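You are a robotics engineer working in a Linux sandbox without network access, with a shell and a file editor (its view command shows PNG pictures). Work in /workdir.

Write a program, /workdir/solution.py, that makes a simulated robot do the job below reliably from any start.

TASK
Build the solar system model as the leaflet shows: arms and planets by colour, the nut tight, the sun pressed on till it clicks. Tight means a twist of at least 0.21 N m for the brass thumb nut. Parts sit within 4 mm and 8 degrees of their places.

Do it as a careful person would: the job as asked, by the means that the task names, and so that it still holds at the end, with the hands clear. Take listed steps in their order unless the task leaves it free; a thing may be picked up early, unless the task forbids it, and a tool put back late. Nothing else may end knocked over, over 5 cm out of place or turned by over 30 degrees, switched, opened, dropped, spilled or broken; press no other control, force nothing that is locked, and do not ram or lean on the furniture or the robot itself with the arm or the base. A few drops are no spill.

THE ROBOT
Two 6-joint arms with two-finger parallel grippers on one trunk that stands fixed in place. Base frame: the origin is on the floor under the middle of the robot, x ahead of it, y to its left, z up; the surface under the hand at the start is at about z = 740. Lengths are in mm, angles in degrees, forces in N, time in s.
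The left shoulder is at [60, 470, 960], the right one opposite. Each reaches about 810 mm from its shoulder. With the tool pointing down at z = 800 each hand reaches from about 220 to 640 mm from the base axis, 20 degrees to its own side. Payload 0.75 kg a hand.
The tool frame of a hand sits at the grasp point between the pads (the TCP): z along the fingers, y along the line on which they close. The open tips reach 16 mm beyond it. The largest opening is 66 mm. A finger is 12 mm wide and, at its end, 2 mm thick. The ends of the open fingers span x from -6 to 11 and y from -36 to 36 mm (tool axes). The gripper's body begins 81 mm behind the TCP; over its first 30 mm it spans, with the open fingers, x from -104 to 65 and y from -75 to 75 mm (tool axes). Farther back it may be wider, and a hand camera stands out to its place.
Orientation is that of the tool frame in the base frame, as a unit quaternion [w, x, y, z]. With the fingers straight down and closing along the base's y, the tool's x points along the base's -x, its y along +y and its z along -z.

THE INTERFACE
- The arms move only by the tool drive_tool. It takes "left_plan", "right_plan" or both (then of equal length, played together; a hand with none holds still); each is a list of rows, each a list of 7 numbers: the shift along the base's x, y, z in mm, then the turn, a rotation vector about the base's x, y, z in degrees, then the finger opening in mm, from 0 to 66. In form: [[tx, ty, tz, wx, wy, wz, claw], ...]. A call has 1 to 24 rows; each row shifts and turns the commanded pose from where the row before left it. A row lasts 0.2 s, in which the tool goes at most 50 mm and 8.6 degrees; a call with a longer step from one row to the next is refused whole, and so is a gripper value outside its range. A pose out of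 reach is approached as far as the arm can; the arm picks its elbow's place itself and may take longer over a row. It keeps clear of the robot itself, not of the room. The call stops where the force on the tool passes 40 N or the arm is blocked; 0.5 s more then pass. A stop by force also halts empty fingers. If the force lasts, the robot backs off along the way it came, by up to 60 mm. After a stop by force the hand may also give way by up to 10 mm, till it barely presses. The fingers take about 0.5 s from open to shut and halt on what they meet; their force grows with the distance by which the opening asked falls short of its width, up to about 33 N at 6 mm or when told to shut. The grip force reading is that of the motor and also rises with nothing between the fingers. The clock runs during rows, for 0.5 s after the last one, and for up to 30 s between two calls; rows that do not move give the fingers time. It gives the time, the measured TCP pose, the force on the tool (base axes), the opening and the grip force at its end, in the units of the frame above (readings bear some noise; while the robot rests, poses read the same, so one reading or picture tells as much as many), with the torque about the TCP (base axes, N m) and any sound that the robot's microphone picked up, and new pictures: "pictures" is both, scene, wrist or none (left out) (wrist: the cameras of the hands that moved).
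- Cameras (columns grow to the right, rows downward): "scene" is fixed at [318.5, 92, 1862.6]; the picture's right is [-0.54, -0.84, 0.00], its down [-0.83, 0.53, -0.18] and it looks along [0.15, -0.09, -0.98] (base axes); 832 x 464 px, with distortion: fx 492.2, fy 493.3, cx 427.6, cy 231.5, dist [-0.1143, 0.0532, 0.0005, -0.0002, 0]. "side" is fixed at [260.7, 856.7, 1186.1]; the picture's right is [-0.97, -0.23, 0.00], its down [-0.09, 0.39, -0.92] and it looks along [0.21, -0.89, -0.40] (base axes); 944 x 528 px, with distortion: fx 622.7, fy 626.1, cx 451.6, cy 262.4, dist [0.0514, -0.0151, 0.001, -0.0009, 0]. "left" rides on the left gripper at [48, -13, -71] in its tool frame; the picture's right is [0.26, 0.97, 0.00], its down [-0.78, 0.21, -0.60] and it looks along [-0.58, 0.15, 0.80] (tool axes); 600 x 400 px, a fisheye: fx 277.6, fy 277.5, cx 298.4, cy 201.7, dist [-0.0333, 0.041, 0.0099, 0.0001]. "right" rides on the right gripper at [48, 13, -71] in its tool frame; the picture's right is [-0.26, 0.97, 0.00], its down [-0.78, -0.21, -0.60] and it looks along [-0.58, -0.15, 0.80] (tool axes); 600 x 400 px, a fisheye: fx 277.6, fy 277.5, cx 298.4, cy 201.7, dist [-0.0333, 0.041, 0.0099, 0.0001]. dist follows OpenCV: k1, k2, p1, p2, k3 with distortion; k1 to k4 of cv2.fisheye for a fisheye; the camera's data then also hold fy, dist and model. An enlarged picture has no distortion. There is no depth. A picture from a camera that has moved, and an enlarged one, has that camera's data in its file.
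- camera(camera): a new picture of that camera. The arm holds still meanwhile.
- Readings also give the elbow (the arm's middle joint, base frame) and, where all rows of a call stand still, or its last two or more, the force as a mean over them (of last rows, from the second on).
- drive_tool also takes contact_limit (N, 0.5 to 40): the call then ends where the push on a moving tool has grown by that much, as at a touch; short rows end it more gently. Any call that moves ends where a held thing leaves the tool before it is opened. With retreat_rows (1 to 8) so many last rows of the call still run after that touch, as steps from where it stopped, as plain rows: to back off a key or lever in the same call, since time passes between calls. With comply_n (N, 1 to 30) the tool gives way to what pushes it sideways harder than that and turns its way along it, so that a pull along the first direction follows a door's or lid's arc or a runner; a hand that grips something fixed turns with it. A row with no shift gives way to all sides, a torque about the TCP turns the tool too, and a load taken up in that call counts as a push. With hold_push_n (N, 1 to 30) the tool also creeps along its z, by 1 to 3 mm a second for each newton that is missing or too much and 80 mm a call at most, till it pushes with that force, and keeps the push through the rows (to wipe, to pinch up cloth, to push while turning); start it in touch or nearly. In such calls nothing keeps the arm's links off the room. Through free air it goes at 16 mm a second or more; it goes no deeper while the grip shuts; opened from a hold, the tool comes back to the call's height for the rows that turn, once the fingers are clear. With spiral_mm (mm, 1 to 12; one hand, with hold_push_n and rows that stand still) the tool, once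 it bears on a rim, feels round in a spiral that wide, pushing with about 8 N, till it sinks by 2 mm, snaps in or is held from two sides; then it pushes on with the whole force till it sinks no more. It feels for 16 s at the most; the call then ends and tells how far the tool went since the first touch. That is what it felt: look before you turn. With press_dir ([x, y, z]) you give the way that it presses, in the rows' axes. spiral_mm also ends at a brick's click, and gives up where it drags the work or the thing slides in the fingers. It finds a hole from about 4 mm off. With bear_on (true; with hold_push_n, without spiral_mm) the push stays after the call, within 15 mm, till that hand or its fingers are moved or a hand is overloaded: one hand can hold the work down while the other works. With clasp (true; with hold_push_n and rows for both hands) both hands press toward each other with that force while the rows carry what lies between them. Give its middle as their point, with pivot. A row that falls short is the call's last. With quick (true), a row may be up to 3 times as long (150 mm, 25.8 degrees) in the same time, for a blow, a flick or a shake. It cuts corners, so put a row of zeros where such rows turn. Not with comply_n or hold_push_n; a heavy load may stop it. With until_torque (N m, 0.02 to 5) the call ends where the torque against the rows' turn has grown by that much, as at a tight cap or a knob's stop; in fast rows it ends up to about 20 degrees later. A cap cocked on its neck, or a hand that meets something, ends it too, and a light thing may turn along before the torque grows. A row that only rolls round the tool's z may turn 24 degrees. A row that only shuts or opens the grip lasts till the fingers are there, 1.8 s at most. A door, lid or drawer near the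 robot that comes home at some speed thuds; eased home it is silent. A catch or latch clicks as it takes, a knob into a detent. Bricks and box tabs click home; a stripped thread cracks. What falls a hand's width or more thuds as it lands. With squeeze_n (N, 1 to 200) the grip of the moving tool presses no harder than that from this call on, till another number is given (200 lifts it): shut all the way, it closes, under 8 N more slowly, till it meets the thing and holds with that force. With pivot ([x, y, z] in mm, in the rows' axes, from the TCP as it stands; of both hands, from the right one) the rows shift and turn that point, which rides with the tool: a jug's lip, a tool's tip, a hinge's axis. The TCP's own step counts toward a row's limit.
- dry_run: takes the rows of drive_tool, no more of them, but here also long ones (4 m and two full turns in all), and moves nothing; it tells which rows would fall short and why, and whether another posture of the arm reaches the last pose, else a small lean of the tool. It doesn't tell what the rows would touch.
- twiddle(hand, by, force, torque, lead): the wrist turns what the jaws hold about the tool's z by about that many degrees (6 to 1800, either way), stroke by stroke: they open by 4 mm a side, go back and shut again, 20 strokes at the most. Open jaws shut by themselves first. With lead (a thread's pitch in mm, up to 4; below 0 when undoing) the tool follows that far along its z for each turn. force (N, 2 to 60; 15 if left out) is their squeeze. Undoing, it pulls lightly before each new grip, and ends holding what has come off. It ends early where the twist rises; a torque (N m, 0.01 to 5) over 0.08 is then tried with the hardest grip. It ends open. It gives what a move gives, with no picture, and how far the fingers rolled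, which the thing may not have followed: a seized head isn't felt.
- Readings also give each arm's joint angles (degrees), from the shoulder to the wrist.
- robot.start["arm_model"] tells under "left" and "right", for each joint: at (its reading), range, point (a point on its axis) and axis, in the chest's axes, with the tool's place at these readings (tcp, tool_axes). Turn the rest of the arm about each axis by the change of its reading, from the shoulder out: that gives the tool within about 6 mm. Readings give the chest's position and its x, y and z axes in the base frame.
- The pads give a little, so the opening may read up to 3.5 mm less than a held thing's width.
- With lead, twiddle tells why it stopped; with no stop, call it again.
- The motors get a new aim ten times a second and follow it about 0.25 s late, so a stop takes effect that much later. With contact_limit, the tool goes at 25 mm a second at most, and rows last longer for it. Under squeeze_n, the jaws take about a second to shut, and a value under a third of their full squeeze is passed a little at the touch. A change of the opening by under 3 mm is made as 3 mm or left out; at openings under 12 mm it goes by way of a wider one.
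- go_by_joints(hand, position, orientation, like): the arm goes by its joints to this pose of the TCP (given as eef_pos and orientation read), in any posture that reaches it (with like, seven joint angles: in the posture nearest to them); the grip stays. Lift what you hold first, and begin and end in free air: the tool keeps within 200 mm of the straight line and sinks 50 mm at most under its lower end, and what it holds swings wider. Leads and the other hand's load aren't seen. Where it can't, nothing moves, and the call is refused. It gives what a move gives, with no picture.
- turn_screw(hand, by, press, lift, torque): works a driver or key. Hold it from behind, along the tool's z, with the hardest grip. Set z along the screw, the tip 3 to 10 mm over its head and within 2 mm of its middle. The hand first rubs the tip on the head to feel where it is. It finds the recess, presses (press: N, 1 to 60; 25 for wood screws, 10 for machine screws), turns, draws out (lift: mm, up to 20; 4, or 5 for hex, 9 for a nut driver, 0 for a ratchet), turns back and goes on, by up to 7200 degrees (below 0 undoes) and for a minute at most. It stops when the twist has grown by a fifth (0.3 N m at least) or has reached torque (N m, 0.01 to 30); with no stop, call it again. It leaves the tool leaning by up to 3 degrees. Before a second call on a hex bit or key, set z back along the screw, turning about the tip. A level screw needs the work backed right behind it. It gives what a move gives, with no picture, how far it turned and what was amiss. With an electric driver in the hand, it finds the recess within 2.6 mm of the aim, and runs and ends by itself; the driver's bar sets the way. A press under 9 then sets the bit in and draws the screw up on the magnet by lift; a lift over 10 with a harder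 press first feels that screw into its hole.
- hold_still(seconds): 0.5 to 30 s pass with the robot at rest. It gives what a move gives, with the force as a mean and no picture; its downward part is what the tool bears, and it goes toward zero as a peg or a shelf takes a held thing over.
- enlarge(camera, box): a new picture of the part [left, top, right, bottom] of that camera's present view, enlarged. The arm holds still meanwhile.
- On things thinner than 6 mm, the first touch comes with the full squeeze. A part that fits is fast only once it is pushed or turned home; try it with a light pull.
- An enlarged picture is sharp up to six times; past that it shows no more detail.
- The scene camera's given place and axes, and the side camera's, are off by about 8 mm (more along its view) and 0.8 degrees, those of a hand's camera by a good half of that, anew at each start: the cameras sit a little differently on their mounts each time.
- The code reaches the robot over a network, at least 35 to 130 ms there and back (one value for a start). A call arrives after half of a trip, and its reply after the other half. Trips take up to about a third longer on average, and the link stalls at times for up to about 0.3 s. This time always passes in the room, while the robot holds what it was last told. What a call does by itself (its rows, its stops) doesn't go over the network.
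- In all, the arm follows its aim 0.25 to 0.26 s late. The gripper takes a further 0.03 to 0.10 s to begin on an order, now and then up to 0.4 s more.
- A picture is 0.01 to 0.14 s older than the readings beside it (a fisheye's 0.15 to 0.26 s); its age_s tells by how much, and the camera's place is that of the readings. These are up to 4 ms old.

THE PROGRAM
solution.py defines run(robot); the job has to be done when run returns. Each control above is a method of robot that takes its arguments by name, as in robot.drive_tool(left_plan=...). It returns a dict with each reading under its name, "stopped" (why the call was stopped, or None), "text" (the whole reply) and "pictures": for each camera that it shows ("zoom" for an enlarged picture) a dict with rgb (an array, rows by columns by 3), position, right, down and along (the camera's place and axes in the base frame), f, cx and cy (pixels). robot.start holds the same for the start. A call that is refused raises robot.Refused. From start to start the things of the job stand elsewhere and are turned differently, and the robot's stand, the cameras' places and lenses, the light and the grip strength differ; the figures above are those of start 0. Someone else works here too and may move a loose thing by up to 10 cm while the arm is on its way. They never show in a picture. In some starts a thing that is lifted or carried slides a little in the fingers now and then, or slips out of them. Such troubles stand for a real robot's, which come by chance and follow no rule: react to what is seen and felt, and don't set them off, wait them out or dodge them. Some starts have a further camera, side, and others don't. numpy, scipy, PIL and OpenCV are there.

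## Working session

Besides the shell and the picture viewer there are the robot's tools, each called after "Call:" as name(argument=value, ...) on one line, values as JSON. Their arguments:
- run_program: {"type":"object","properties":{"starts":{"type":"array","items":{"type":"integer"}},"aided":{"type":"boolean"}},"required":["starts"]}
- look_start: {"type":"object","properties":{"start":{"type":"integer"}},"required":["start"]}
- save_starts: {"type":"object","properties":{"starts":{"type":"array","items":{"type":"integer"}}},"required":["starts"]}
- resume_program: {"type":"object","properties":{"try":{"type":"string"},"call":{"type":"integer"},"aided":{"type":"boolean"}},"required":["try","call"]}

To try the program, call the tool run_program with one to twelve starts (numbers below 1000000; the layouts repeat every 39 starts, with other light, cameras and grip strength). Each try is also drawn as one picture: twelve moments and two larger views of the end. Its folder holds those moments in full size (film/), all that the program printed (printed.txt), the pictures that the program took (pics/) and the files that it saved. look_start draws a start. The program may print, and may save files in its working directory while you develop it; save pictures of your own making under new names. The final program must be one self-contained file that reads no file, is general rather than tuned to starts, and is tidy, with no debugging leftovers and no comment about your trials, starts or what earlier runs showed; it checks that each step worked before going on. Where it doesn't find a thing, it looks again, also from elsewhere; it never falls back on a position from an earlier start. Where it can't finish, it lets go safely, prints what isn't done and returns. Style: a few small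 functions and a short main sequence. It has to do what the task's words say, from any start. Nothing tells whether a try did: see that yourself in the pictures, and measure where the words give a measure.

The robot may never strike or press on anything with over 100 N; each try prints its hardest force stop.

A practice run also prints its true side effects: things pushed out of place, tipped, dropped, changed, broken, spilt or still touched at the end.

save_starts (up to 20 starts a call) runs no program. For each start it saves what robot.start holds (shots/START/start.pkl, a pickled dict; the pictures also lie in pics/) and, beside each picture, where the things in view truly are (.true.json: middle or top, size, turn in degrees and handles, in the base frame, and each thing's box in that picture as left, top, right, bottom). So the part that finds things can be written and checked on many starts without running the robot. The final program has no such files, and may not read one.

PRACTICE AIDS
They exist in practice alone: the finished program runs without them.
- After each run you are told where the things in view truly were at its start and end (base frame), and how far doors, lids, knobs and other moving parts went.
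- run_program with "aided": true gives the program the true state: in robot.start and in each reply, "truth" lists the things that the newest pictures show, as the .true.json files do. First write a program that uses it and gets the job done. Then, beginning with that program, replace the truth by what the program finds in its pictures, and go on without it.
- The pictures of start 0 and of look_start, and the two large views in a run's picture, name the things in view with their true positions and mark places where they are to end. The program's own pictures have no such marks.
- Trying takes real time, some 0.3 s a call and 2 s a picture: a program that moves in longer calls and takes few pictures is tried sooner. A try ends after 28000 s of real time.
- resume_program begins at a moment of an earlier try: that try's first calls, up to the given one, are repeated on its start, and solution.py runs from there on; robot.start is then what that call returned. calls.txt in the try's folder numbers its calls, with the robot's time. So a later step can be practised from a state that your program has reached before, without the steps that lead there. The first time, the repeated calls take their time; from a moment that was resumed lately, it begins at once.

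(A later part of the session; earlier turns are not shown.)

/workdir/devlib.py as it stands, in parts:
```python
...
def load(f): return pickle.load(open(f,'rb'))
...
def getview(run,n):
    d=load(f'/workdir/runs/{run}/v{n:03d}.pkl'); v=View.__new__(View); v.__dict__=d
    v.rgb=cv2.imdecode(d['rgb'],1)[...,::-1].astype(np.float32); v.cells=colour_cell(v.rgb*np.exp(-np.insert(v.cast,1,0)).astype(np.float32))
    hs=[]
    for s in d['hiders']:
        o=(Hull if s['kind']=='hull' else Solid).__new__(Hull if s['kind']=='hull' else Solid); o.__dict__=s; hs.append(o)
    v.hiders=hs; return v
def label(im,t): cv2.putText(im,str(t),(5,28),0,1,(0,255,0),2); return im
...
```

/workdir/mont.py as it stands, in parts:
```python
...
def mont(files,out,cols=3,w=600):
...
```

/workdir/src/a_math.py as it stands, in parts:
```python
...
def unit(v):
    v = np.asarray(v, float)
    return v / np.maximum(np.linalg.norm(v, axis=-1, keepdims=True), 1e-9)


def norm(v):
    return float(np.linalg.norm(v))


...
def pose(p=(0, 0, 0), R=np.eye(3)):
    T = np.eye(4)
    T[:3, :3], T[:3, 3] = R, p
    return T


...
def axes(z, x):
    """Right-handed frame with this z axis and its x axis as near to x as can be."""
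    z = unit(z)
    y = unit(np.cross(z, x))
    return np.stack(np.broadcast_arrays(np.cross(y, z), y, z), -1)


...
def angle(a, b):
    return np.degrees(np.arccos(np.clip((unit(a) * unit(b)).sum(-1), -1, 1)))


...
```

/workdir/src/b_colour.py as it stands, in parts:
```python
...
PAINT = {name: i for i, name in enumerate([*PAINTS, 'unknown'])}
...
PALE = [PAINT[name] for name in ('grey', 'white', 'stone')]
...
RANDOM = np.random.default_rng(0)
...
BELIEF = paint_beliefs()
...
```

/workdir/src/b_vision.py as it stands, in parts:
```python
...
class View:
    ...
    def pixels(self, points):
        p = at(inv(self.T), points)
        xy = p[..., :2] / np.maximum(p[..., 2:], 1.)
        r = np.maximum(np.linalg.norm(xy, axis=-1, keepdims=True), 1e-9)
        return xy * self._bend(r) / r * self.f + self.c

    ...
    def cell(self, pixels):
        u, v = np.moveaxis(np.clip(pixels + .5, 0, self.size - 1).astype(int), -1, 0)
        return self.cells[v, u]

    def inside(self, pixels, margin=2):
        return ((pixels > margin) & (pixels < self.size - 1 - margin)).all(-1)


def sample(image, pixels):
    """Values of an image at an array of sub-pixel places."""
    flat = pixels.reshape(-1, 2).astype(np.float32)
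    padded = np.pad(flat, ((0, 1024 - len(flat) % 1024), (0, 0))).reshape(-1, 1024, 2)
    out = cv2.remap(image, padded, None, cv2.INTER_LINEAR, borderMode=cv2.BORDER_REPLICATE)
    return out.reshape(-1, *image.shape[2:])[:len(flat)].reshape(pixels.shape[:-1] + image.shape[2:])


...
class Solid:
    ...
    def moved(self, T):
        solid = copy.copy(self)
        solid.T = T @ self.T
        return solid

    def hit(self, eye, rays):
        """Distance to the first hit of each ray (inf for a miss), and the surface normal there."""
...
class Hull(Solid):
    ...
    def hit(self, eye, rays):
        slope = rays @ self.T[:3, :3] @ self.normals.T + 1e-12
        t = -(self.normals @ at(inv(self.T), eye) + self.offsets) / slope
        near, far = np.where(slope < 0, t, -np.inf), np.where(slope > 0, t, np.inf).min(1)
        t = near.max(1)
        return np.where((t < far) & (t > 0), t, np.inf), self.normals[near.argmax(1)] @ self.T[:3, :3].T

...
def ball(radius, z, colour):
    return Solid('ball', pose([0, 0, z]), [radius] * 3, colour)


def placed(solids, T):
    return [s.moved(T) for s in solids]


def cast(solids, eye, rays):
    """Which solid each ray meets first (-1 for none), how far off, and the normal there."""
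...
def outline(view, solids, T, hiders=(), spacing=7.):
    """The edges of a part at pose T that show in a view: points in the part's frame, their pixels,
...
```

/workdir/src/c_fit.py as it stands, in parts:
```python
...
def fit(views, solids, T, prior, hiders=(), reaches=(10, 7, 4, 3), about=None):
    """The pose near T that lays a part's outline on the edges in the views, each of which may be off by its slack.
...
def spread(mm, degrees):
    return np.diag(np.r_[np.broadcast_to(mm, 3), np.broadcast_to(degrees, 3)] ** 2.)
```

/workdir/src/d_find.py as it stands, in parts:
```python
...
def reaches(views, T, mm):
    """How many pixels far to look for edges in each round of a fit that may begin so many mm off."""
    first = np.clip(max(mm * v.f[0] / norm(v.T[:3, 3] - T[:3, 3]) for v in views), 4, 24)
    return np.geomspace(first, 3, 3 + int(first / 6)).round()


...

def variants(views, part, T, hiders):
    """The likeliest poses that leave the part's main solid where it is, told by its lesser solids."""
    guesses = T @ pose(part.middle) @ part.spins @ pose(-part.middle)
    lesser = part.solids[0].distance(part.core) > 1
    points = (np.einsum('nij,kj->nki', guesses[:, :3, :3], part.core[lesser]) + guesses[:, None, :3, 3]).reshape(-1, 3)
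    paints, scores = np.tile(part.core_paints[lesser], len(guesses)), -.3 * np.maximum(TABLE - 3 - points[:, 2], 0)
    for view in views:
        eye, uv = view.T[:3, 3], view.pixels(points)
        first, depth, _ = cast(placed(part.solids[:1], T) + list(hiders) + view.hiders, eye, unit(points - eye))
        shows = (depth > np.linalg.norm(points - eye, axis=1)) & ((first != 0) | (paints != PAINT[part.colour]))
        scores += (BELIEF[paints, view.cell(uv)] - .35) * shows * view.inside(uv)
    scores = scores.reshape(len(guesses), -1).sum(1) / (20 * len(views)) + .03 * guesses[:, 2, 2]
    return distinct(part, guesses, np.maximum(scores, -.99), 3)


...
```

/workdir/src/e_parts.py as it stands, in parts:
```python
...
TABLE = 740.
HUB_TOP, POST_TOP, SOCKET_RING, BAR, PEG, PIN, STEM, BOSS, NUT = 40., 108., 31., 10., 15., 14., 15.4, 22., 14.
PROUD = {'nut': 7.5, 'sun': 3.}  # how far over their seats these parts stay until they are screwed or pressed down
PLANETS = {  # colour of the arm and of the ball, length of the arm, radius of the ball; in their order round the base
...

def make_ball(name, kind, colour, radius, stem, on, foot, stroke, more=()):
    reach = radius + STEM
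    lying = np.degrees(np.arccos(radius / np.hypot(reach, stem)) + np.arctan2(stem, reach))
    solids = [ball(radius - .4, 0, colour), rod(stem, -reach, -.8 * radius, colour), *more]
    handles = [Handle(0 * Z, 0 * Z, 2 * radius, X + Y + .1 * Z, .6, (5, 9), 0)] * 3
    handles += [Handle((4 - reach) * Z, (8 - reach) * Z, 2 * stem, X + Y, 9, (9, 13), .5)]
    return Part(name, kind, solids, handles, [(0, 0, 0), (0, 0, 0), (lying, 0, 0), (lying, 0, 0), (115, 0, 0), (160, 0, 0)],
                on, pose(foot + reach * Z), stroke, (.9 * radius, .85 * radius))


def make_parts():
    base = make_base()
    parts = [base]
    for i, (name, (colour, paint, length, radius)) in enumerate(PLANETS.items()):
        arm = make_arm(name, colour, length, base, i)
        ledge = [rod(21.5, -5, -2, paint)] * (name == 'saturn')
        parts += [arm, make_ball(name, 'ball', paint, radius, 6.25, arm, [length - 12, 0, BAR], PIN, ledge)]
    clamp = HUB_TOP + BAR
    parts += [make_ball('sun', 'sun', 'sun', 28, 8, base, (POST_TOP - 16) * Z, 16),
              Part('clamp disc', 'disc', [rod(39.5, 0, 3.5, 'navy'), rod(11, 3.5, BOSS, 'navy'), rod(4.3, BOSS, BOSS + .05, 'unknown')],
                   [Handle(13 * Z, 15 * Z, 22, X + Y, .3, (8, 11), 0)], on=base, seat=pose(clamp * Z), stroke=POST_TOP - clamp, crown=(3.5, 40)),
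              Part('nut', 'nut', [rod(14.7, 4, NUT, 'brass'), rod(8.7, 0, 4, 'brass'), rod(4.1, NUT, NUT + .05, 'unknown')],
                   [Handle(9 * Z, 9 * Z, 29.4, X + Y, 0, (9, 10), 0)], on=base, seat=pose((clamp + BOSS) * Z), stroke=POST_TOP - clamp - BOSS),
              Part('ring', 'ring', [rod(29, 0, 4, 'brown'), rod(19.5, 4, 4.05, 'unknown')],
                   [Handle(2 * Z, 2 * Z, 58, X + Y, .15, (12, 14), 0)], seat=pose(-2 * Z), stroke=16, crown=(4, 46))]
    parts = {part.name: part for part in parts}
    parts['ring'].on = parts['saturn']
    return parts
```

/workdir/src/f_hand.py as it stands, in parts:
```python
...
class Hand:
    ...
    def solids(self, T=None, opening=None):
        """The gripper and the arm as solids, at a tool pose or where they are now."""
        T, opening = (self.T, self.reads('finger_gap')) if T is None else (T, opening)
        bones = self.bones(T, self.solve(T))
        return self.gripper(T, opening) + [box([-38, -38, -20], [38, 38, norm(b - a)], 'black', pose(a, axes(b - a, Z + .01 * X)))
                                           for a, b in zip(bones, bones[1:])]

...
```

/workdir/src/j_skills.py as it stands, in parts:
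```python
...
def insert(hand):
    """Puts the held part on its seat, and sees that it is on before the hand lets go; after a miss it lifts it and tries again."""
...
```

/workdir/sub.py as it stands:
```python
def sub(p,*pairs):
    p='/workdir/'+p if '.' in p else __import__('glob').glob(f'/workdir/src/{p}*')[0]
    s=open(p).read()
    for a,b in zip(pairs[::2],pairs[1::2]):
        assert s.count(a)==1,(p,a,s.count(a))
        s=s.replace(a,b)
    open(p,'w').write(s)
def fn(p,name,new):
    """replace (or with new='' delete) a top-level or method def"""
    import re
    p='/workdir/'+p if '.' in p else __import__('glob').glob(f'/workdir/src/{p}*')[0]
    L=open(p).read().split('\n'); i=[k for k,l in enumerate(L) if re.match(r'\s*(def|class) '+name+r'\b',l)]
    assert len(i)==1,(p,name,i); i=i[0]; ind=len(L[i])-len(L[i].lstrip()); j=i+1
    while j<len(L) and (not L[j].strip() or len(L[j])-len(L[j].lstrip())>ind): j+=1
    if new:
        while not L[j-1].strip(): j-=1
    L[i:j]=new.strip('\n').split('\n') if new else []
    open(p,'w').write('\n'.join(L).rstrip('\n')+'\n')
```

View /workdir/tmp/m.png

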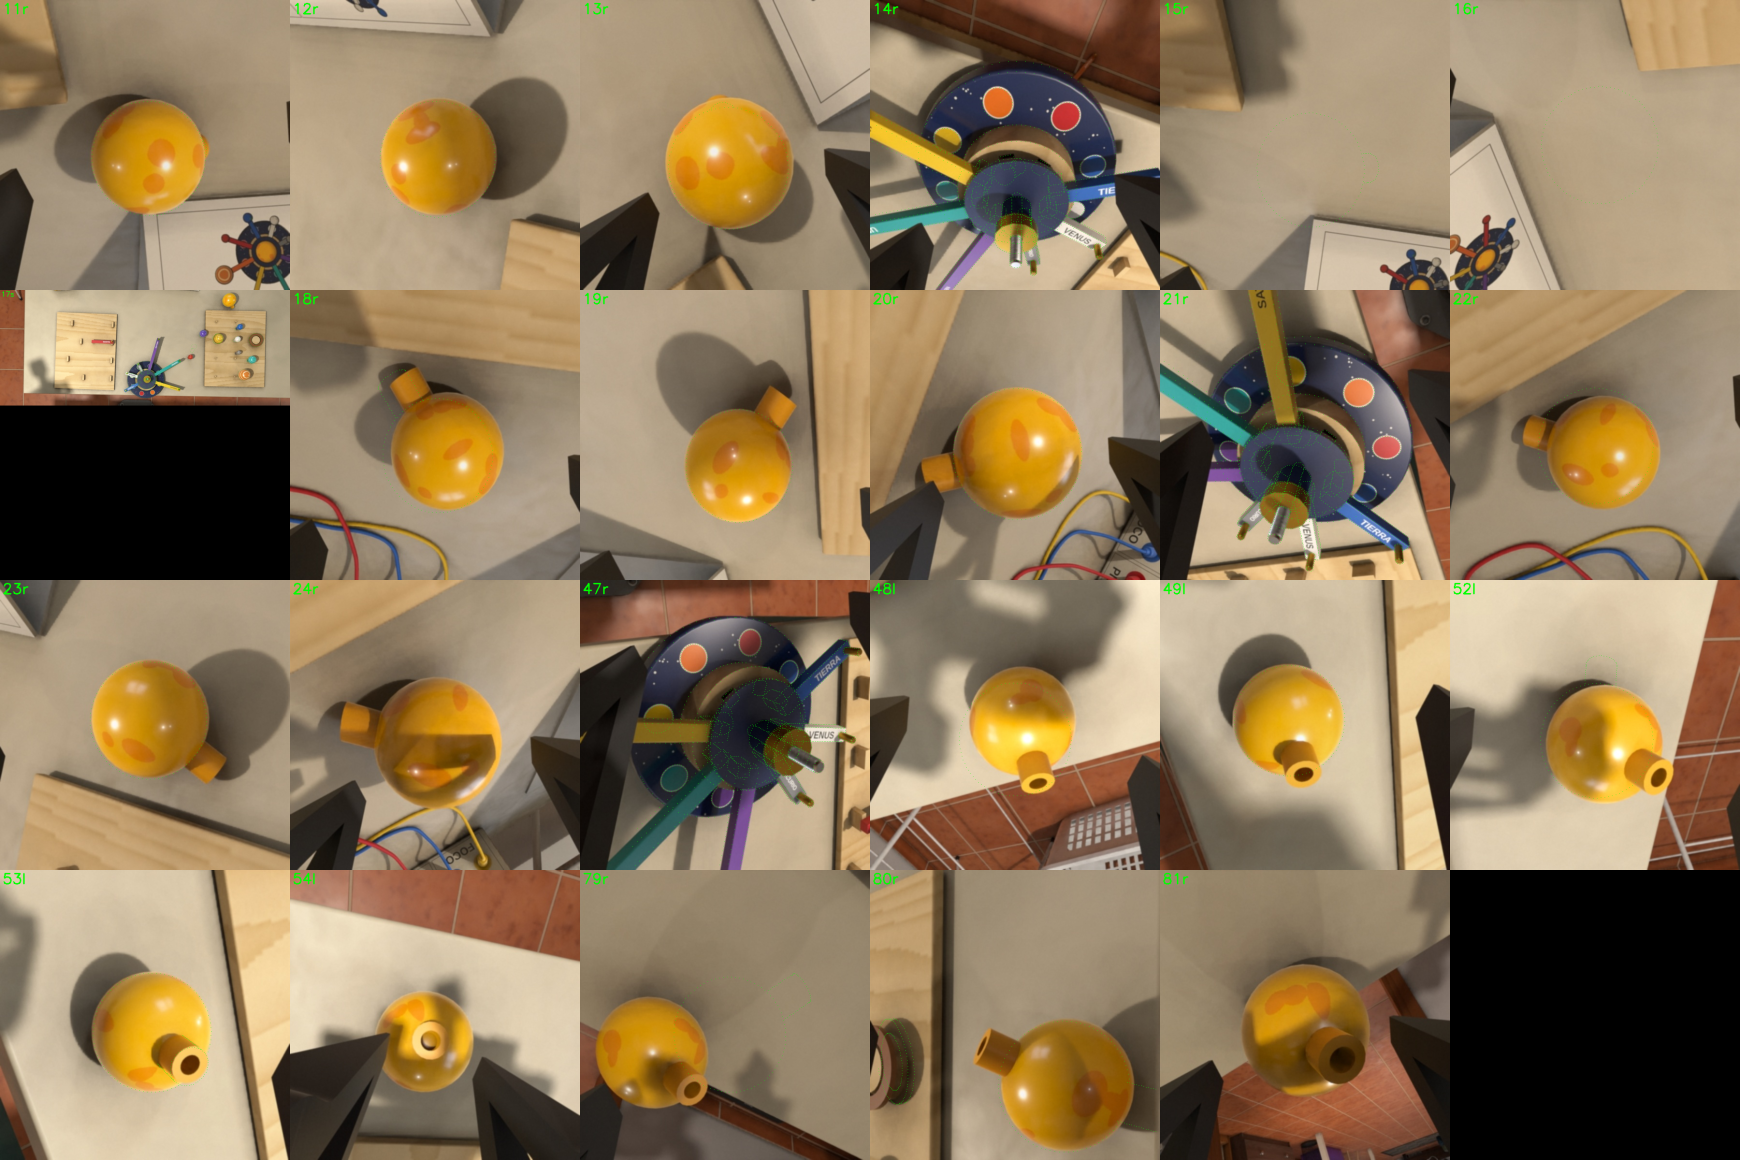

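```bash
cd /workdir && cat > t23.py <<'EOF'
from devlib import *
import re
P=make_parts()
# list groups of views of balls: (run, part, views, kind)
G=[]
for run in ('030_start0','036_start0'):
    pics=[];cur=None
    for l in open(f'runs/{run}/log.txt'):
        w=l.split('] ',1)[-1].split()
        if not w: continue
        if w[0]=='pic': pics.append(int(w[1]))
        if w[0]=='PLAN': cur=w[1]
        if w[0]=='locate' and w[1] in P and P[w[1]].kind in('ball','sun') and float(w[3])>.1: G.append((run,w[1],pics[-min(int(w[2]),3):],'loc'))
        if cur in P and P[cur].kind in('ball','sun') and w[0] in('measure','handover','CHECK'): G.append((run,cur,pics[-2:],w[0]))
pickle.dump(G,open('tmp/ballgroups.pkl','wb'))
for i,g in enumerate(G): print(i,g[0][:3],g[1],g[2],g[3],end=' | ')
EOF
./py t23.py
```

```text
0 030 sun [9, 10] loc | 1 030 sun [12, 13] measure | 2 030 sun [14, 15] measure | 3 030 sun [16, 17] measure | 4 030 sun [18, 19] measure | 5 030 sun [20, 21] measure | 6 030 sun [22, 23] measure | 7 030 sun [24, 25] CHECK | 8 030 earth [26, 27] loc | 9 030 earth [26, 27, 28] loc | 10 030 earth [30, 31] measure | 11 030 earth [32, 33] CHECK | 12 030 venus [34, 35] loc | 13 030 venus [34, 35, 36] loc | 14 030 venus [38, 39] measure | 15 030 venus [40, 41] CHECK | 16 030 mercury [43, 44, 45] loc | 17 030 mercury [46, 47] loc | 18 030 mercury [46, 47, 48] loc | 19 030 mercury [47, 48, 49] loc | 20 030 mercury [58, 59] loc | 21 030 mercury [58, 59, 60] loc | 22 030 mercury [61, 62] loc | 23 030 mercury [63, 64] loc | 24 030 mercury [63, 64, 65] loc | 25 030 mercury [66, 67] loc | 26 030 mercury [66, 67, 68] loc | 27 030 mercury [67, 68, 69] loc | 28 030 neptune [70, 71] loc | 29 030 neptune [73, 74] measure | 30 030 neptune [75, 76] CHECK | 31 030 uranus [77, 78] loc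 | 32 030 uranus [80, 81] measure | 33 030 uranus [82, 83] measure | 34 030 uranus [84, 85] CHECK | 35 030 saturn [86, 87] loc | 36 030 saturn [86, 87, 88] loc | 37 030 saturn [87, 88, 89] loc | 38 030 saturn [91, 92] measure | 39 030 saturn [93, 94] CHECK | 40 036 sun [11, 12] loc | 41 036 sun [18, 19] loc | 42 036 sun [22, 23] loc | 43 036 sun [25, 26] measure | 44 036 sun [27, 28] measure | 45 036 sun [29, 30] measure | 46 036 sun [32, 33] measure | 47 036 sun [34, 35] measure | 48 036 sun [36, 37] measure | 49 036 sun [39, 40] handover | 50 036 sun [41, 42] measure | 51 036 sun [43, 44] measure | 52 036 sun [45, 46] measure | 53 036 sun [48, 49] loc | 54 036 sun [52, 53] loc | 55 036 sun [55, 56] handover | 56 036 sun [57, 58] measure | 57 036 sun [59, 60] measure | 58 036 sun [61, 62] measure | 59 036 sun [64, 65] measure | 60 036 sun [66, 67] measure | 61 036 sun [68, 69] measure | 62 036 sun [70, 71] measure | 63 036 sun [72, 73] measure | 64 036 sun [74, 75] measure | 65 036 sun [76, 77] measure | 66 036 sun [79, 80] loc | 67 036 sun [82, 83] measure | 68 036 sun [84, 85] measure | 69 036 sun [86, 87] measure | 70 036 sun [88, 89] measure | 71 036 sun [90, 91] measure | 72 036 sun [92, 93] measure | 73 036 sun [94, 95] measure | 74 036 sun [96, 97] measure | 75 036 sun [98, 99] measure | 76 036 sun [100, 101] measure | 77 036 sun [102, 103] measure | 
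```

```bash
cd /workdir && cat > t24.py <<'EOF'
from devlib import *
def sphere(n):
    i=np.arange(n)+.5; z=1-2*i/n; a=i*np.pi*(3-5**.5); r=np.sqrt(1-z*z); return np.stack([r*np.cos(a),r*np.sin(a),z],-1)
WAYS=sphere(3500)
def stem_evidence(view, part, centre, ways):
    """For each way in which a ball's stem may point, how well the picture's edges run along its sides, its end and its bore."""
    radius, stem, length = part.solids[0].half[0], part.solids[1].half[0], -part.foot[2]
    eye = view.T[:3, 3]
    scale = view.f[0] / norm(centre - eye)
    logs = np.log(view.rgb + 25)
    gx, gy = (cv2.Sobel(logs, -1, i, 1 - i) / 8 for i in (1, 0))
    xx, xy, yy = (gx * gx).sum(2), (gx * gy).sum(2), (gy * gy).sum(2)
    field = cv2.GaussianBlur(np.dstack([xx - yy, 2 * xy]) / (xx + yy + TH ** 2)[..., None], (0, 0), .55 * scale)
    ends = centre + length * ways
    side = unit(np.cross(ways, eye - ends))
    front = np.cross(side, ways)
    t = np.radians(np.arange(0, 360, 30))[:, None, None]
    out, round_ = np.cos(t) * front + np.sin(t) * side, np.cos(t) * side - np.sin(t) * front
    facing_eye = (ways * (eye - ends)).sum(1) > .15 * np.linalg.norm(eye - ends, axis=1)
    P = [ends + stem * out, ends + .52 * stem * out[::2]] + [[ends - k * ways + s * stem * side for k in (2, 5.5, 9, 12.5) for s in (-1, 1)]]
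    D = [round_, round_[::2], [ways] * 8]
    shows = np.vstack([facing_eye | (np.cos(t[..., 0]) > -.1) | (np.abs((ways * unit(eye - ends)).sum(1)) > .15), [facing_eye] * 6, np.ones((8, len(ways)), bool)])
    P, D = np.vstack(P), np.vstack(D)
    shows &= (ball(radius + .8, 0, '').moved(pose(centre)).hit(eye, unit(P - eye).reshape(-1, 3))[0].reshape(shows.shape) > np.linalg.norm(P - eye, axis=-1))
    uv = view.pixels(P)
    d = view.pixels(P + D) - uv
    weight = np.linalg.norm(d, axis=-1) / scale * shows * view.inside(uv)
    d = unit(d)
    f = sample(field, uv)
    return (weight * ((f[..., 0] * (d[..., 1] ** 2 - d[..., 0] ** 2) - 2 * f[..., 1] * d[..., 0] * d[..., 1]) - BASE)).sum(0)
TH=float(sys.argv[1]); BASE=float(sys.argv[2])
P=make_parts(); G=load('tmp/ballgroups.pkl'); ims=[]
import os
C=load('tmp/ballcent.pkl') if os.path.exists('tmp/ballcent.pkl') else {}
for gi in [0,1,3,7,8,10,11,12,13,14,15,20,21,28,29,30,31,32,34,35,37,38,39,40,41,42,43,46,49,50,53,54,55,56,66,67]:
    run,name,ns,kind=G[gi]; p=P[name]; vs=[getview(run,n) for n in ns]
    if gi not in C:
        nx=load(f'runs/{run}/v{ns[-1]+1:03d}.pkl'); T=vs[-1].parts[name] if kind!='loc' else nx['parts'][name]
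        if kind=='loc' and name in nx['carriers']: T=vs[-1].parts[name]
        if kind!='loc':
            for v in vs: v.slack=1.5
        T,_,sh,vv=fit(vs,p.solids[:1],T,spread(3,.1),(),reaches(vs,T,4)); C[gi]=(T,[v.c for v in vv])
    T,cs=C[gi]
    for v,c in zip(vs,cs): v.c=c
    t=time.time(); e=sum(stem_evidence(v,p,T[:3,3],WAYS) for v in vs); k=e.argmax(); sec=e[angle(WAYS,WAYS[k])>25].max()
    print(gi,name,kind,'%.1f %.1f'%(e[k],sec),int(angle(WAYS[k],-Z)),end=' | ')
    T2=pose(T[:3,3],axes(-WAYS[k],X+.1*Y))
    for v in vs[-2:]:
        im=np.clip(v.rgb[...,::-1],0,255).astype(np.uint8).copy(); uv=outline(v,p.solids,T2,spacing=9)[1]
        for q in uv: cv2.circle(im,tuple(q.round().astype(int)),3,(0,255,0),-1)
        c=v.pixels(T[:3,3]); r=int((-p.foot[2]+6)*v.f[0]/norm(T[:3,3]-v.T[:3,3])); im=cv2.getRectSubPix(im,(2*r,2*r),tuple(map(float,c))); ims.append(label(cv2.resize(im,(200,200)),gi))
print(time.time()-t)
pickle.dump(C,open('tmp/ballcent.pkl','wb'))
mont(ims,'tmp/m.png',12,150)
EOF
./py t24.py .02 .03
```

```text
Traceback (most recent call last):
  File "/workdir/t24.py", line 39, in <module>
    if kind=='loc' and name in nx['carriers']: T=vs[-1].parts[name]
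                               ~~^^^^^^^^^^^^
KeyError: 'carriers'
```

View /workdir/tmp/m.png

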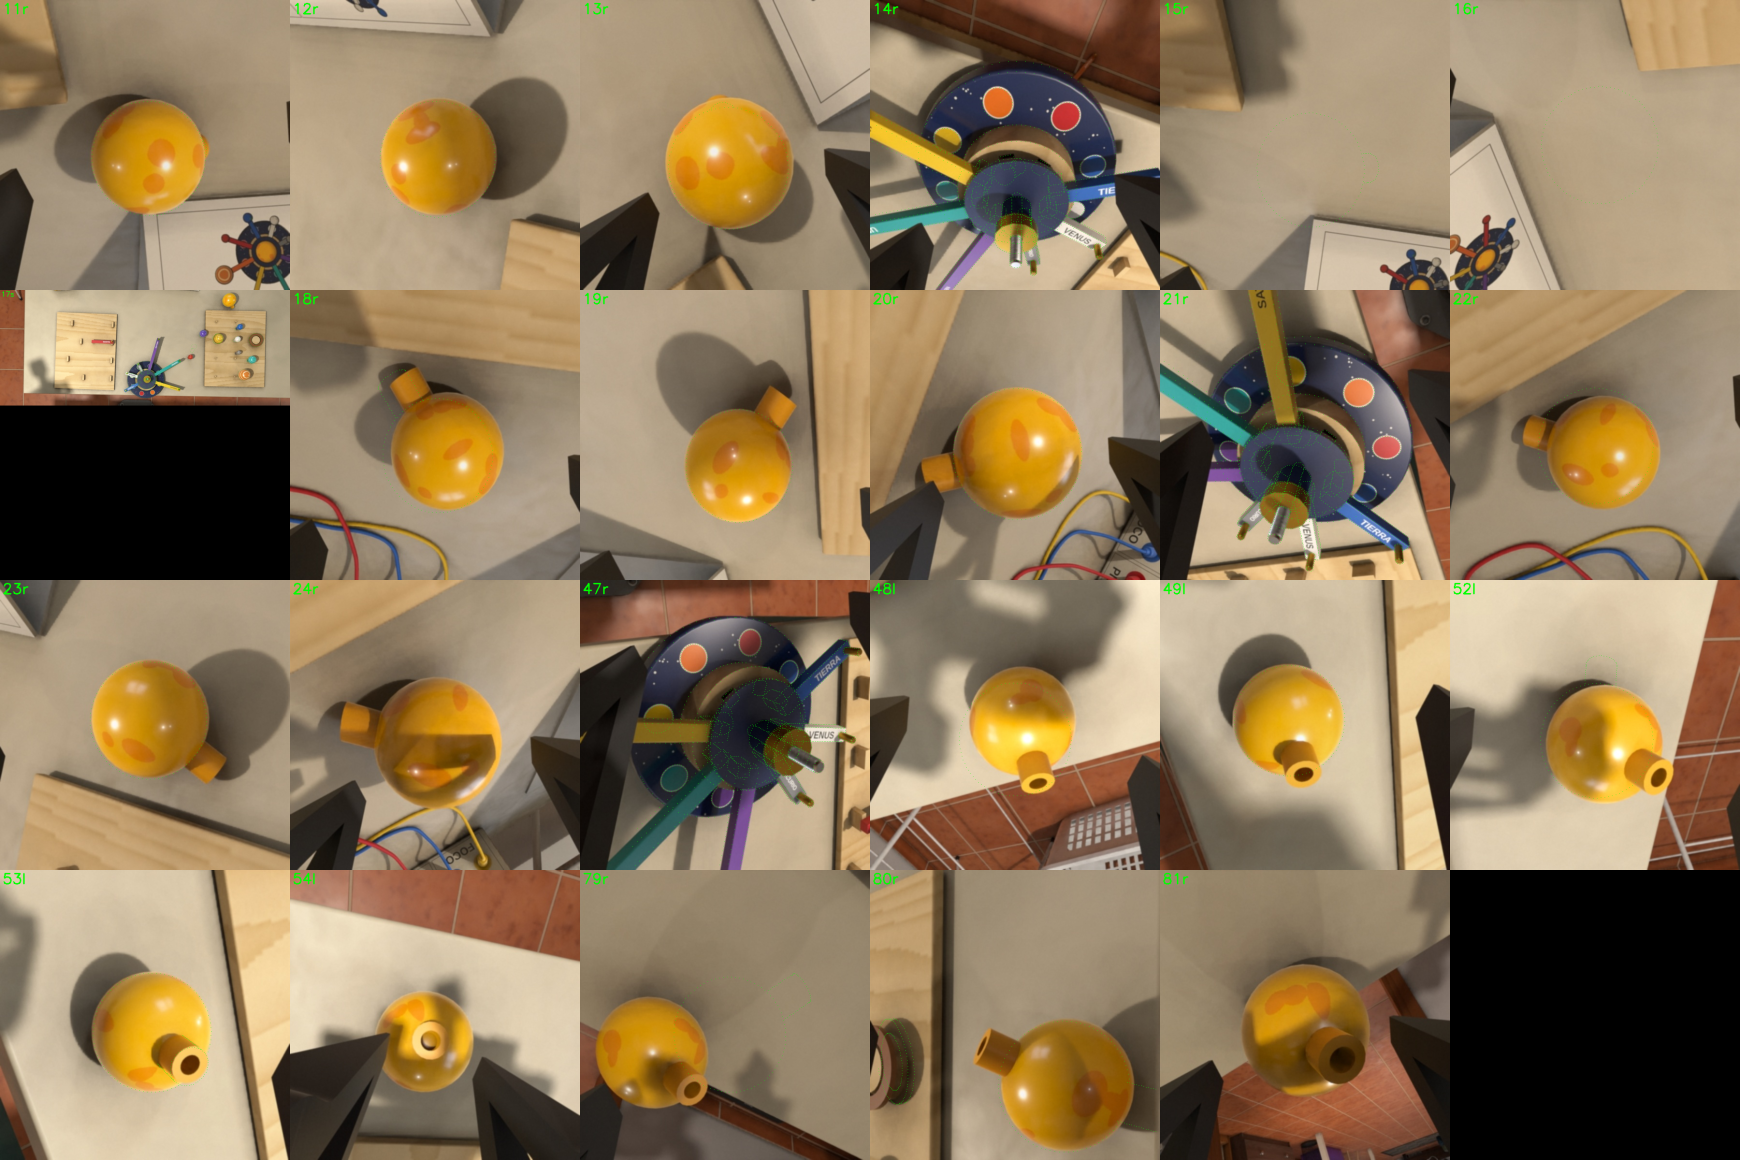

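```bash
cd /workdir && sed -i "s/name in nx\['carriers'\]/name in nx.get('carriers',())/" t24.py && ./py t24.py .02 .03
```

```text
0 sun loc 6.2 5.7 50 | 1 sun measure 7.6 5.2 118 | 3 sun measure 6.8 5.3 121 | 7 sun CHECK 8.4 8.3 123 | 8 earth loc 10.1 5.8 1 | 10 earth measure 11.7 7.7 42 | 11 earth CHECK 5.4 5.2 118 | 12 venus loc 6.9 4.1 1 | 13 venus loc 9.2 3.2 1 | 14 venus measure 6.6 5.7 3 | 15 venus CHECK 7.8 5.5 1 | 20 mercury loc 5.4 4.6 126 | 21 mercury loc 6.0 4.8 126 | 28 neptune loc 9.8 5.4 1 | 29 neptune measure 9.4 5.8 2 | 30 neptune CHECK 6.7 6.1 134 | 31 uranus loc 8.3 7.5 150 | 32 uranus measure 8.5 7.0 24 | 34 uranus CHECK 6.6 6.4 42 | 35 saturn loc 7.4 4.1 155 | 37 saturn loc 7.1 4.7 1 | 38 saturn measure 4.9 4.4 115 | 39 saturn CHECK 6.9 6.6 144 | 40 sun loc 6.7 5.0 156 | 41 sun loc 13.6 7.8 57 | 42 sun loc 8.6 8.5 150 | 43 sun measure 16.2 5.0 104 | 46 sun measure 6.5 6.2 58 | 49 sun handover 12.8 8.4 139 | 50 sun measure 4.9 4.8 123 | 53 sun loc 10.7 5.9 160 | 54 sun loc 12.3 4.8 162 | 55 sun handover 9.4 7.6 85 | 56 sun measure 7.0 6.4 120 | 66 sun loc 8.6 6.4 143 | 67 sun measure 6.6 3.8 154 | 0.12662482261657715
```

View /workdir/tmp/m.png

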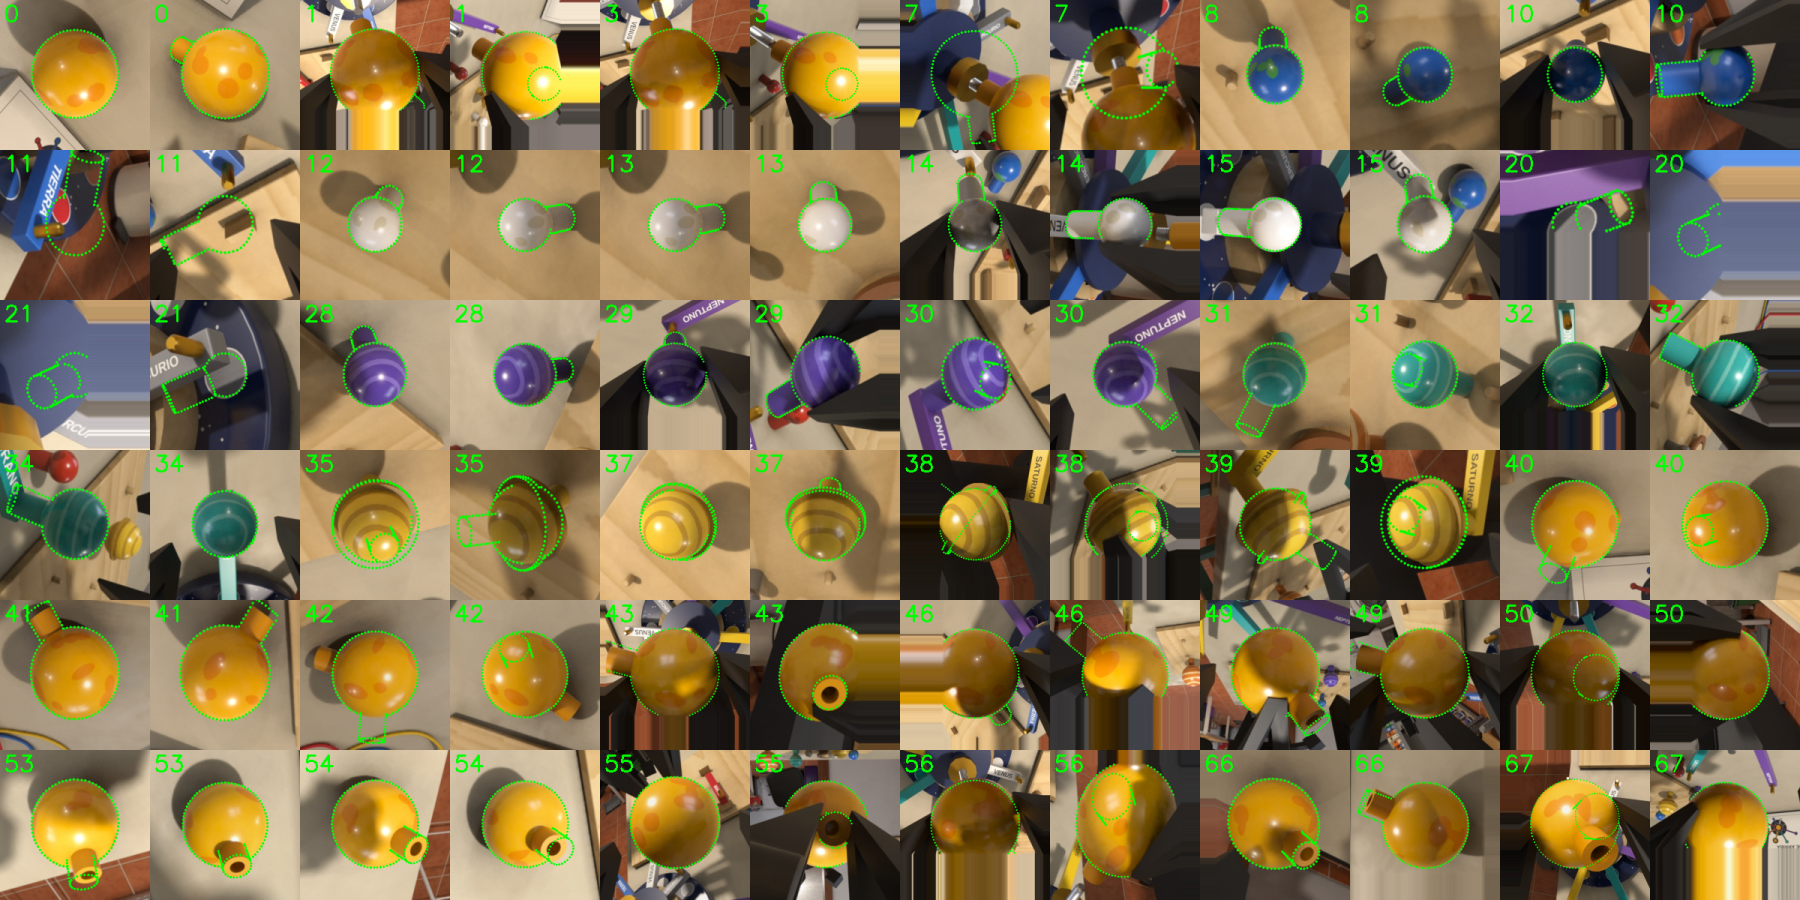

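```bash
cd /workdir && cat > t25.py <<'EOF'
exec(open('t24.py').read().split("TH=float")[0]); TH=.02; BASE=.03
P=make_parts(); G=load('tmp/ballgroups.pkl'); C=load('tmp/ballcent.pkl'); names=list(PAINT)
for gi in [41,43,53,54,66,49,8,10,13,28,29,32]:
    run,name,ns,kind=G[gi]; p=P[name]; vs=[getview(run,n) for n in ns]; T,cs=C[gi]
    for v,c in zip(vs,cs): v.c=c
    foot=p.foot.copy(); out=[]; r0=p.solids[1].half[0]
    for L in np.arange(-5,2.1,1):
        for dr in (-.5,0,.5):
            p.foot=foot-L*Z; p.solids[1].half[0]=r0+dr; 
            if L==-5 and dr==-.5: W=WAYS; p.foot=foot+1.5*Z; e=sum(stem_evidence(v,p,T[:3,3],W) for v in vs); W=unit(W[e.argmax()]+RANDOM.normal(0,.08,(500,3))); p.foot=foot-L*Z
            e=sum(stem_evidence(v,p,T[:3,3],W) for v in vs); out.append((e.max(),L,dr,W[e.argmax()]))
    p.foot=foot; p.solids[1].half[0]=r0; e,L,dr,w=max(out,key=lambda o:o[0])
    uv=vs[-1].pixels(T[:3,3]+w*(-foot[2]-6)+RANDOM.normal(0,1.5,(30,3))); c=vs[-1].cell(uv); B=BELIEF[:,c].mean(1)
    print(gi,name,'%.1f'%e,L,dr,int(angle(w,-Z)),sample(vs[-1].rgb,uv).mean(0).round(),[(names[i],round(float(B[i]),2)) for i in np.argsort(-B)[:3]])
EOF
./py t25.py
```

```text
41 sun 19.8 -3.0 -0.5 59 [192. 122.  26.] [('sun', 0.93), ('brass', 0.46), ('amber', 0.07)]
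43 sun 25.8 -3.0 0 104 [51. 26.  2.] [('brass', 0.18), ('sun', 0.13), ('amber', 0.02)]
53 sun 31.8 -3.0 -0.5 158 [139.  89.  24.] [('sun', 0.51), ('brass', 0.3), ('gold', 0.2)]
54 sun 31.3 -3.0 0 161 [124.  75.  22.] [('sun', 0.37), ('brass', 0.18), ('gold', 0.17)]
66 sun 27.8 -3.0 -0.5 142 [120.  74.  20.] [('sun', 0.7), ('brass', 0.65), ('amber', 0.37)]
49 sun 22.9 -3.0 -0.5 138 [111.  69.  17.] [('sun', 0.82), ('brass', 0.78), ('amber', 0.27)]
8 earth 11.0 2.0 -0.5 0 [35. 39. 51.] [('navy', 0.93), ('blue', 0.24), ('grey', 0.11)]
10 earth 10.3 0.0 0 33 [ 58. 101. 177.] [('blue', 1.0), ('navy', 0.0), ('grey', 0.0)]
13 venus 10.7 1.0 0 0 [179. 157. 133.] [('table', 0.91), ('white', 0.09), ('stone', 0.05)]
28 neptune 11.7 1.0 -0.5 0 [53. 42. 57.] [('purple', 0.6), ('grey', 0.31), ('navy', 0.16)]
29 neptune 9.7 -2.0 -0.5 44 [ 79.  60. 122.] [('purple', 0.98), ('navy', 0.0), ('blue', 0.0)]
32 uranus 6.7 0.0 0.5 109 [ 57. 165. 154.] [('teal', 1.0), ('grey', 0.0), ('white', 0.0)]
```

```bash
cd /workdir && cat > tmp/e.py <<'EOF'
import sys; sys.path.insert(0,'/workdir')
from sub import *
sub('e_','''def make_ball(name, kind, colour, radius, stem, on, foot, stroke, more=()):
    reach = radius + STEM
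''','''def make_ball(name, kind, colour, radius, stem, length, on, foot, stroke, more=()):
    reach = radius + length
''','radius, 6.25, arm,','radius, 6.1, 15.4, arm,',"28, 8, base,","28, 7.7, 12.4, base,",'PIN, STEM, BOSS, NUT = 40., 108., 31., 10., 15., 14., 15.4, 22., 14.','PIN, BOSS, NUT = 40., 108., 31., 10., 15., 14., 22., 14.',"'sun': 3.}","'sun': 4.}")
sub('d_','''def variants(views''','''def edge_field(view, blur):
    """A view's edges as vectors at twice the angle of their normals, each as long as the edge is plain."""
    across, down = (cv2.Sobel(np.log(view.rgb + 25), -1, i, 1 - i) for i in (1, 0))
    xx, xy, yy = (across * across).sum(2), (across * down).sum(2), (down * down).sum(2)
    return cv2.GaussianBlur(np.dstack([xx - yy, 2 * xy]) / (xx + yy + .025)[..., None], (0, 0), blur)


def stem_signs(view, part, centre, ways, hiders):
    """For each way in which a ball's stem may point, how well a view shows it there: edges along its sides and round its end,
    its colour where it stands out from the ball, and its dark bore."""
    radius, stem, eye = part.solids[0].half[0], part.solids[1].half[0], view.T[:3, 3]
    ends, scale = centre - part.foot[2] * ways, view.f[0] / norm(centre - eye)
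    side, open_end = unit(np.cross(ways, eye - ends)), (ways * unit(eye - ends)).sum(1) > .3
    t = np.radians(np.arange(0, 360, 30))[:, None, None]
    out = np.cos(t) * np.cross(side, ways) + np.sin(t) * side
    axis = np.array([ends - back * ways for back in (1.5, 4.5, 7.5, 10.5)])

    def seen(points):
        rays, far = unit(points - eye), np.linalg.norm(points - eye, axis=-1)
        depth = cast(placed(part.solids[:1] + part.solids[2:], pose(centre))[:1] + [*hiders, *view.hiders], eye, rays.reshape(-1, 3))[1]
        uv = view.pixels(points)
        return uv, (depth.reshape(far.shape) > far - 1.5) & view.inside(uv), np.linalg.norm(np.cross(rays, centre - eye), axis=-1) - radius

    points = np.vstack([ends + stem * out, axis + stem * side, axis - stem * side])
    uv, shows, off_ball = seen(points)
    d = (view.pixels(points + np.vstack([np.cross(ways, out), [ways] * 8])) - uv) / scale
    field = sample(edge_field(view, .55 * scale), uv)
    edges = (field[..., 0] * (d[..., 1] ** 2 - d[..., 0] ** 2) - 2 * field[..., 1] * d[..., 0] * d[..., 1]) - .05
    signs = (edges * shows * (np.abs(off_ball) > 1.2)).sum(0)
    uv, shows, off_ball = seen(np.vstack([axis + stem / 2 * side, axis - stem / 2 * side]))
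    colour = (1.5 * np.sqrt(BELIEF[PAINT[part.colour], view.cell(uv)]) - 1) * (.3 if PAINT[part.colour] in PALE else 1)
    signs += (colour * shows * (off_ball > 1)).sum(0)
    uv, shows, _ = seen(np.vstack([[ends], ends + .75 * stem * out[::3]]))
    light = np.log(sample(view.rgb, uv).sum(-1) + 30)
    return signs + 6 * np.clip(light[1:].min(0) - light[0] - .15, -.5, .5) * (open_end & shows.all(0))


def variants(views''')
EOF
python3 tmp/e.py; cat > t26.py <<'EOF'
from devlib import *
def sphere(n):
    i=np.arange(n)+.5; z=1-2*i/n; a=i*np.pi*(3-5**.5); r=np.sqrt(1-z*z); return np.stack([r*np.cos(a),r*np.sin(a),z],-1)
WAYS=sphere(3000)
P=make_parts(); G=load('tmp/ballgroups.pkl'); ims=[]; C=load('tmp/ballcent.pkl')
for gi in [0,1,3,8,10,12,13,14,15,28,29,30,31,32,34,35,37,38,39,40,41,42,43,46,49,50,53,54,55,56,66,67]:
    run,name,ns,kind=G[gi]; p=P[name]; vs=[getview(run,n) for n in ns]; T,cs=C[gi]
    for v,c in zip(vs,cs): v.c=c
    t=time.time(); e=sum(stem_signs(v,p,T[:3,3],WAYS,[]) for v in vs); k=e.argmax(); sec=e[angle(WAYS,WAYS[k])>25].max()
    print(gi,name,kind,'%.1f %.1f up%.1f'%(e[k],sec,e[angle(WAYS,-Z)<6].max()),int(angle(WAYS[k],-Z)),end=' | ')
print(time.time()-t)
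EOF
./py t26.py
```

```text
0 sun loc 7.9 3.9 up2.0 58 | 1 sun measure 6.0 4.7 up6.0 4 | 3 sun measure 5.1 3.5 up4.9 7 | 8 earth loc 5.4 -4.6 up5.4 1 | 10 earth measure 15.6 8.1 up1.8 33 | 12 venus loc 2.6 -0.2 up2.6 1 | 13 venus loc 3.2 -0.9 up3.2 1 | 14 venus measure 3.5 2.9 up2.0 30 | 15 venus CHECK 5.1 3.7 up5.1 1 | 28 neptune loc 7.5 -1.2 up7.5 1 | 29 neptune measure 11.2 4.9 up11.2 2 | 30 neptune CHECK 8.2 6.5 up8.2 2 | 31 uranus loc 7.2 -1.5 up7.2 1 | 32 uranus measure 13.0 5.9 up7.6 20 | 34 uranus CHECK 8.9 7.8 up8.9 5 | 35 saturn loc 3.9 3.0 up3.9 1 | 37 saturn loc 5.0 0.4 up5.0 1 | 38 saturn measure 3.4 1.2 up-1.3 117 | 39 saturn CHECK 3.8 1.9 up0.9 22 | 40 sun loc 2.0 1.8 up1.6 9 | 41 sun loc 32.6 5.8 up0.4 57 | 42 sun loc 14.6 1.9 up1.3 58 | 43 sun measure 24.9 3.9 up-7.1 103 | 46 sun measure 6.1 5.4 up-3.8 128 | 49 sun handover 19.1 8.0 up-6.2 138 | 50 sun measure 4.0 2.9 up-5.8 140 | 53 sun loc 20.7 1.1 up0.0 159 | 54 sun loc 20.2 2.3 up0.3 159 | 55 sun handover 7.7 2.6 up-4.0 83 | 56 sun measure 8.0 6.9 up4.6 123 | 66 sun loc 16.6 4.9 up0.4 144 | 67 sun measure 10.4 4.1 up-6.8 142 | 0.2893650531768799
```

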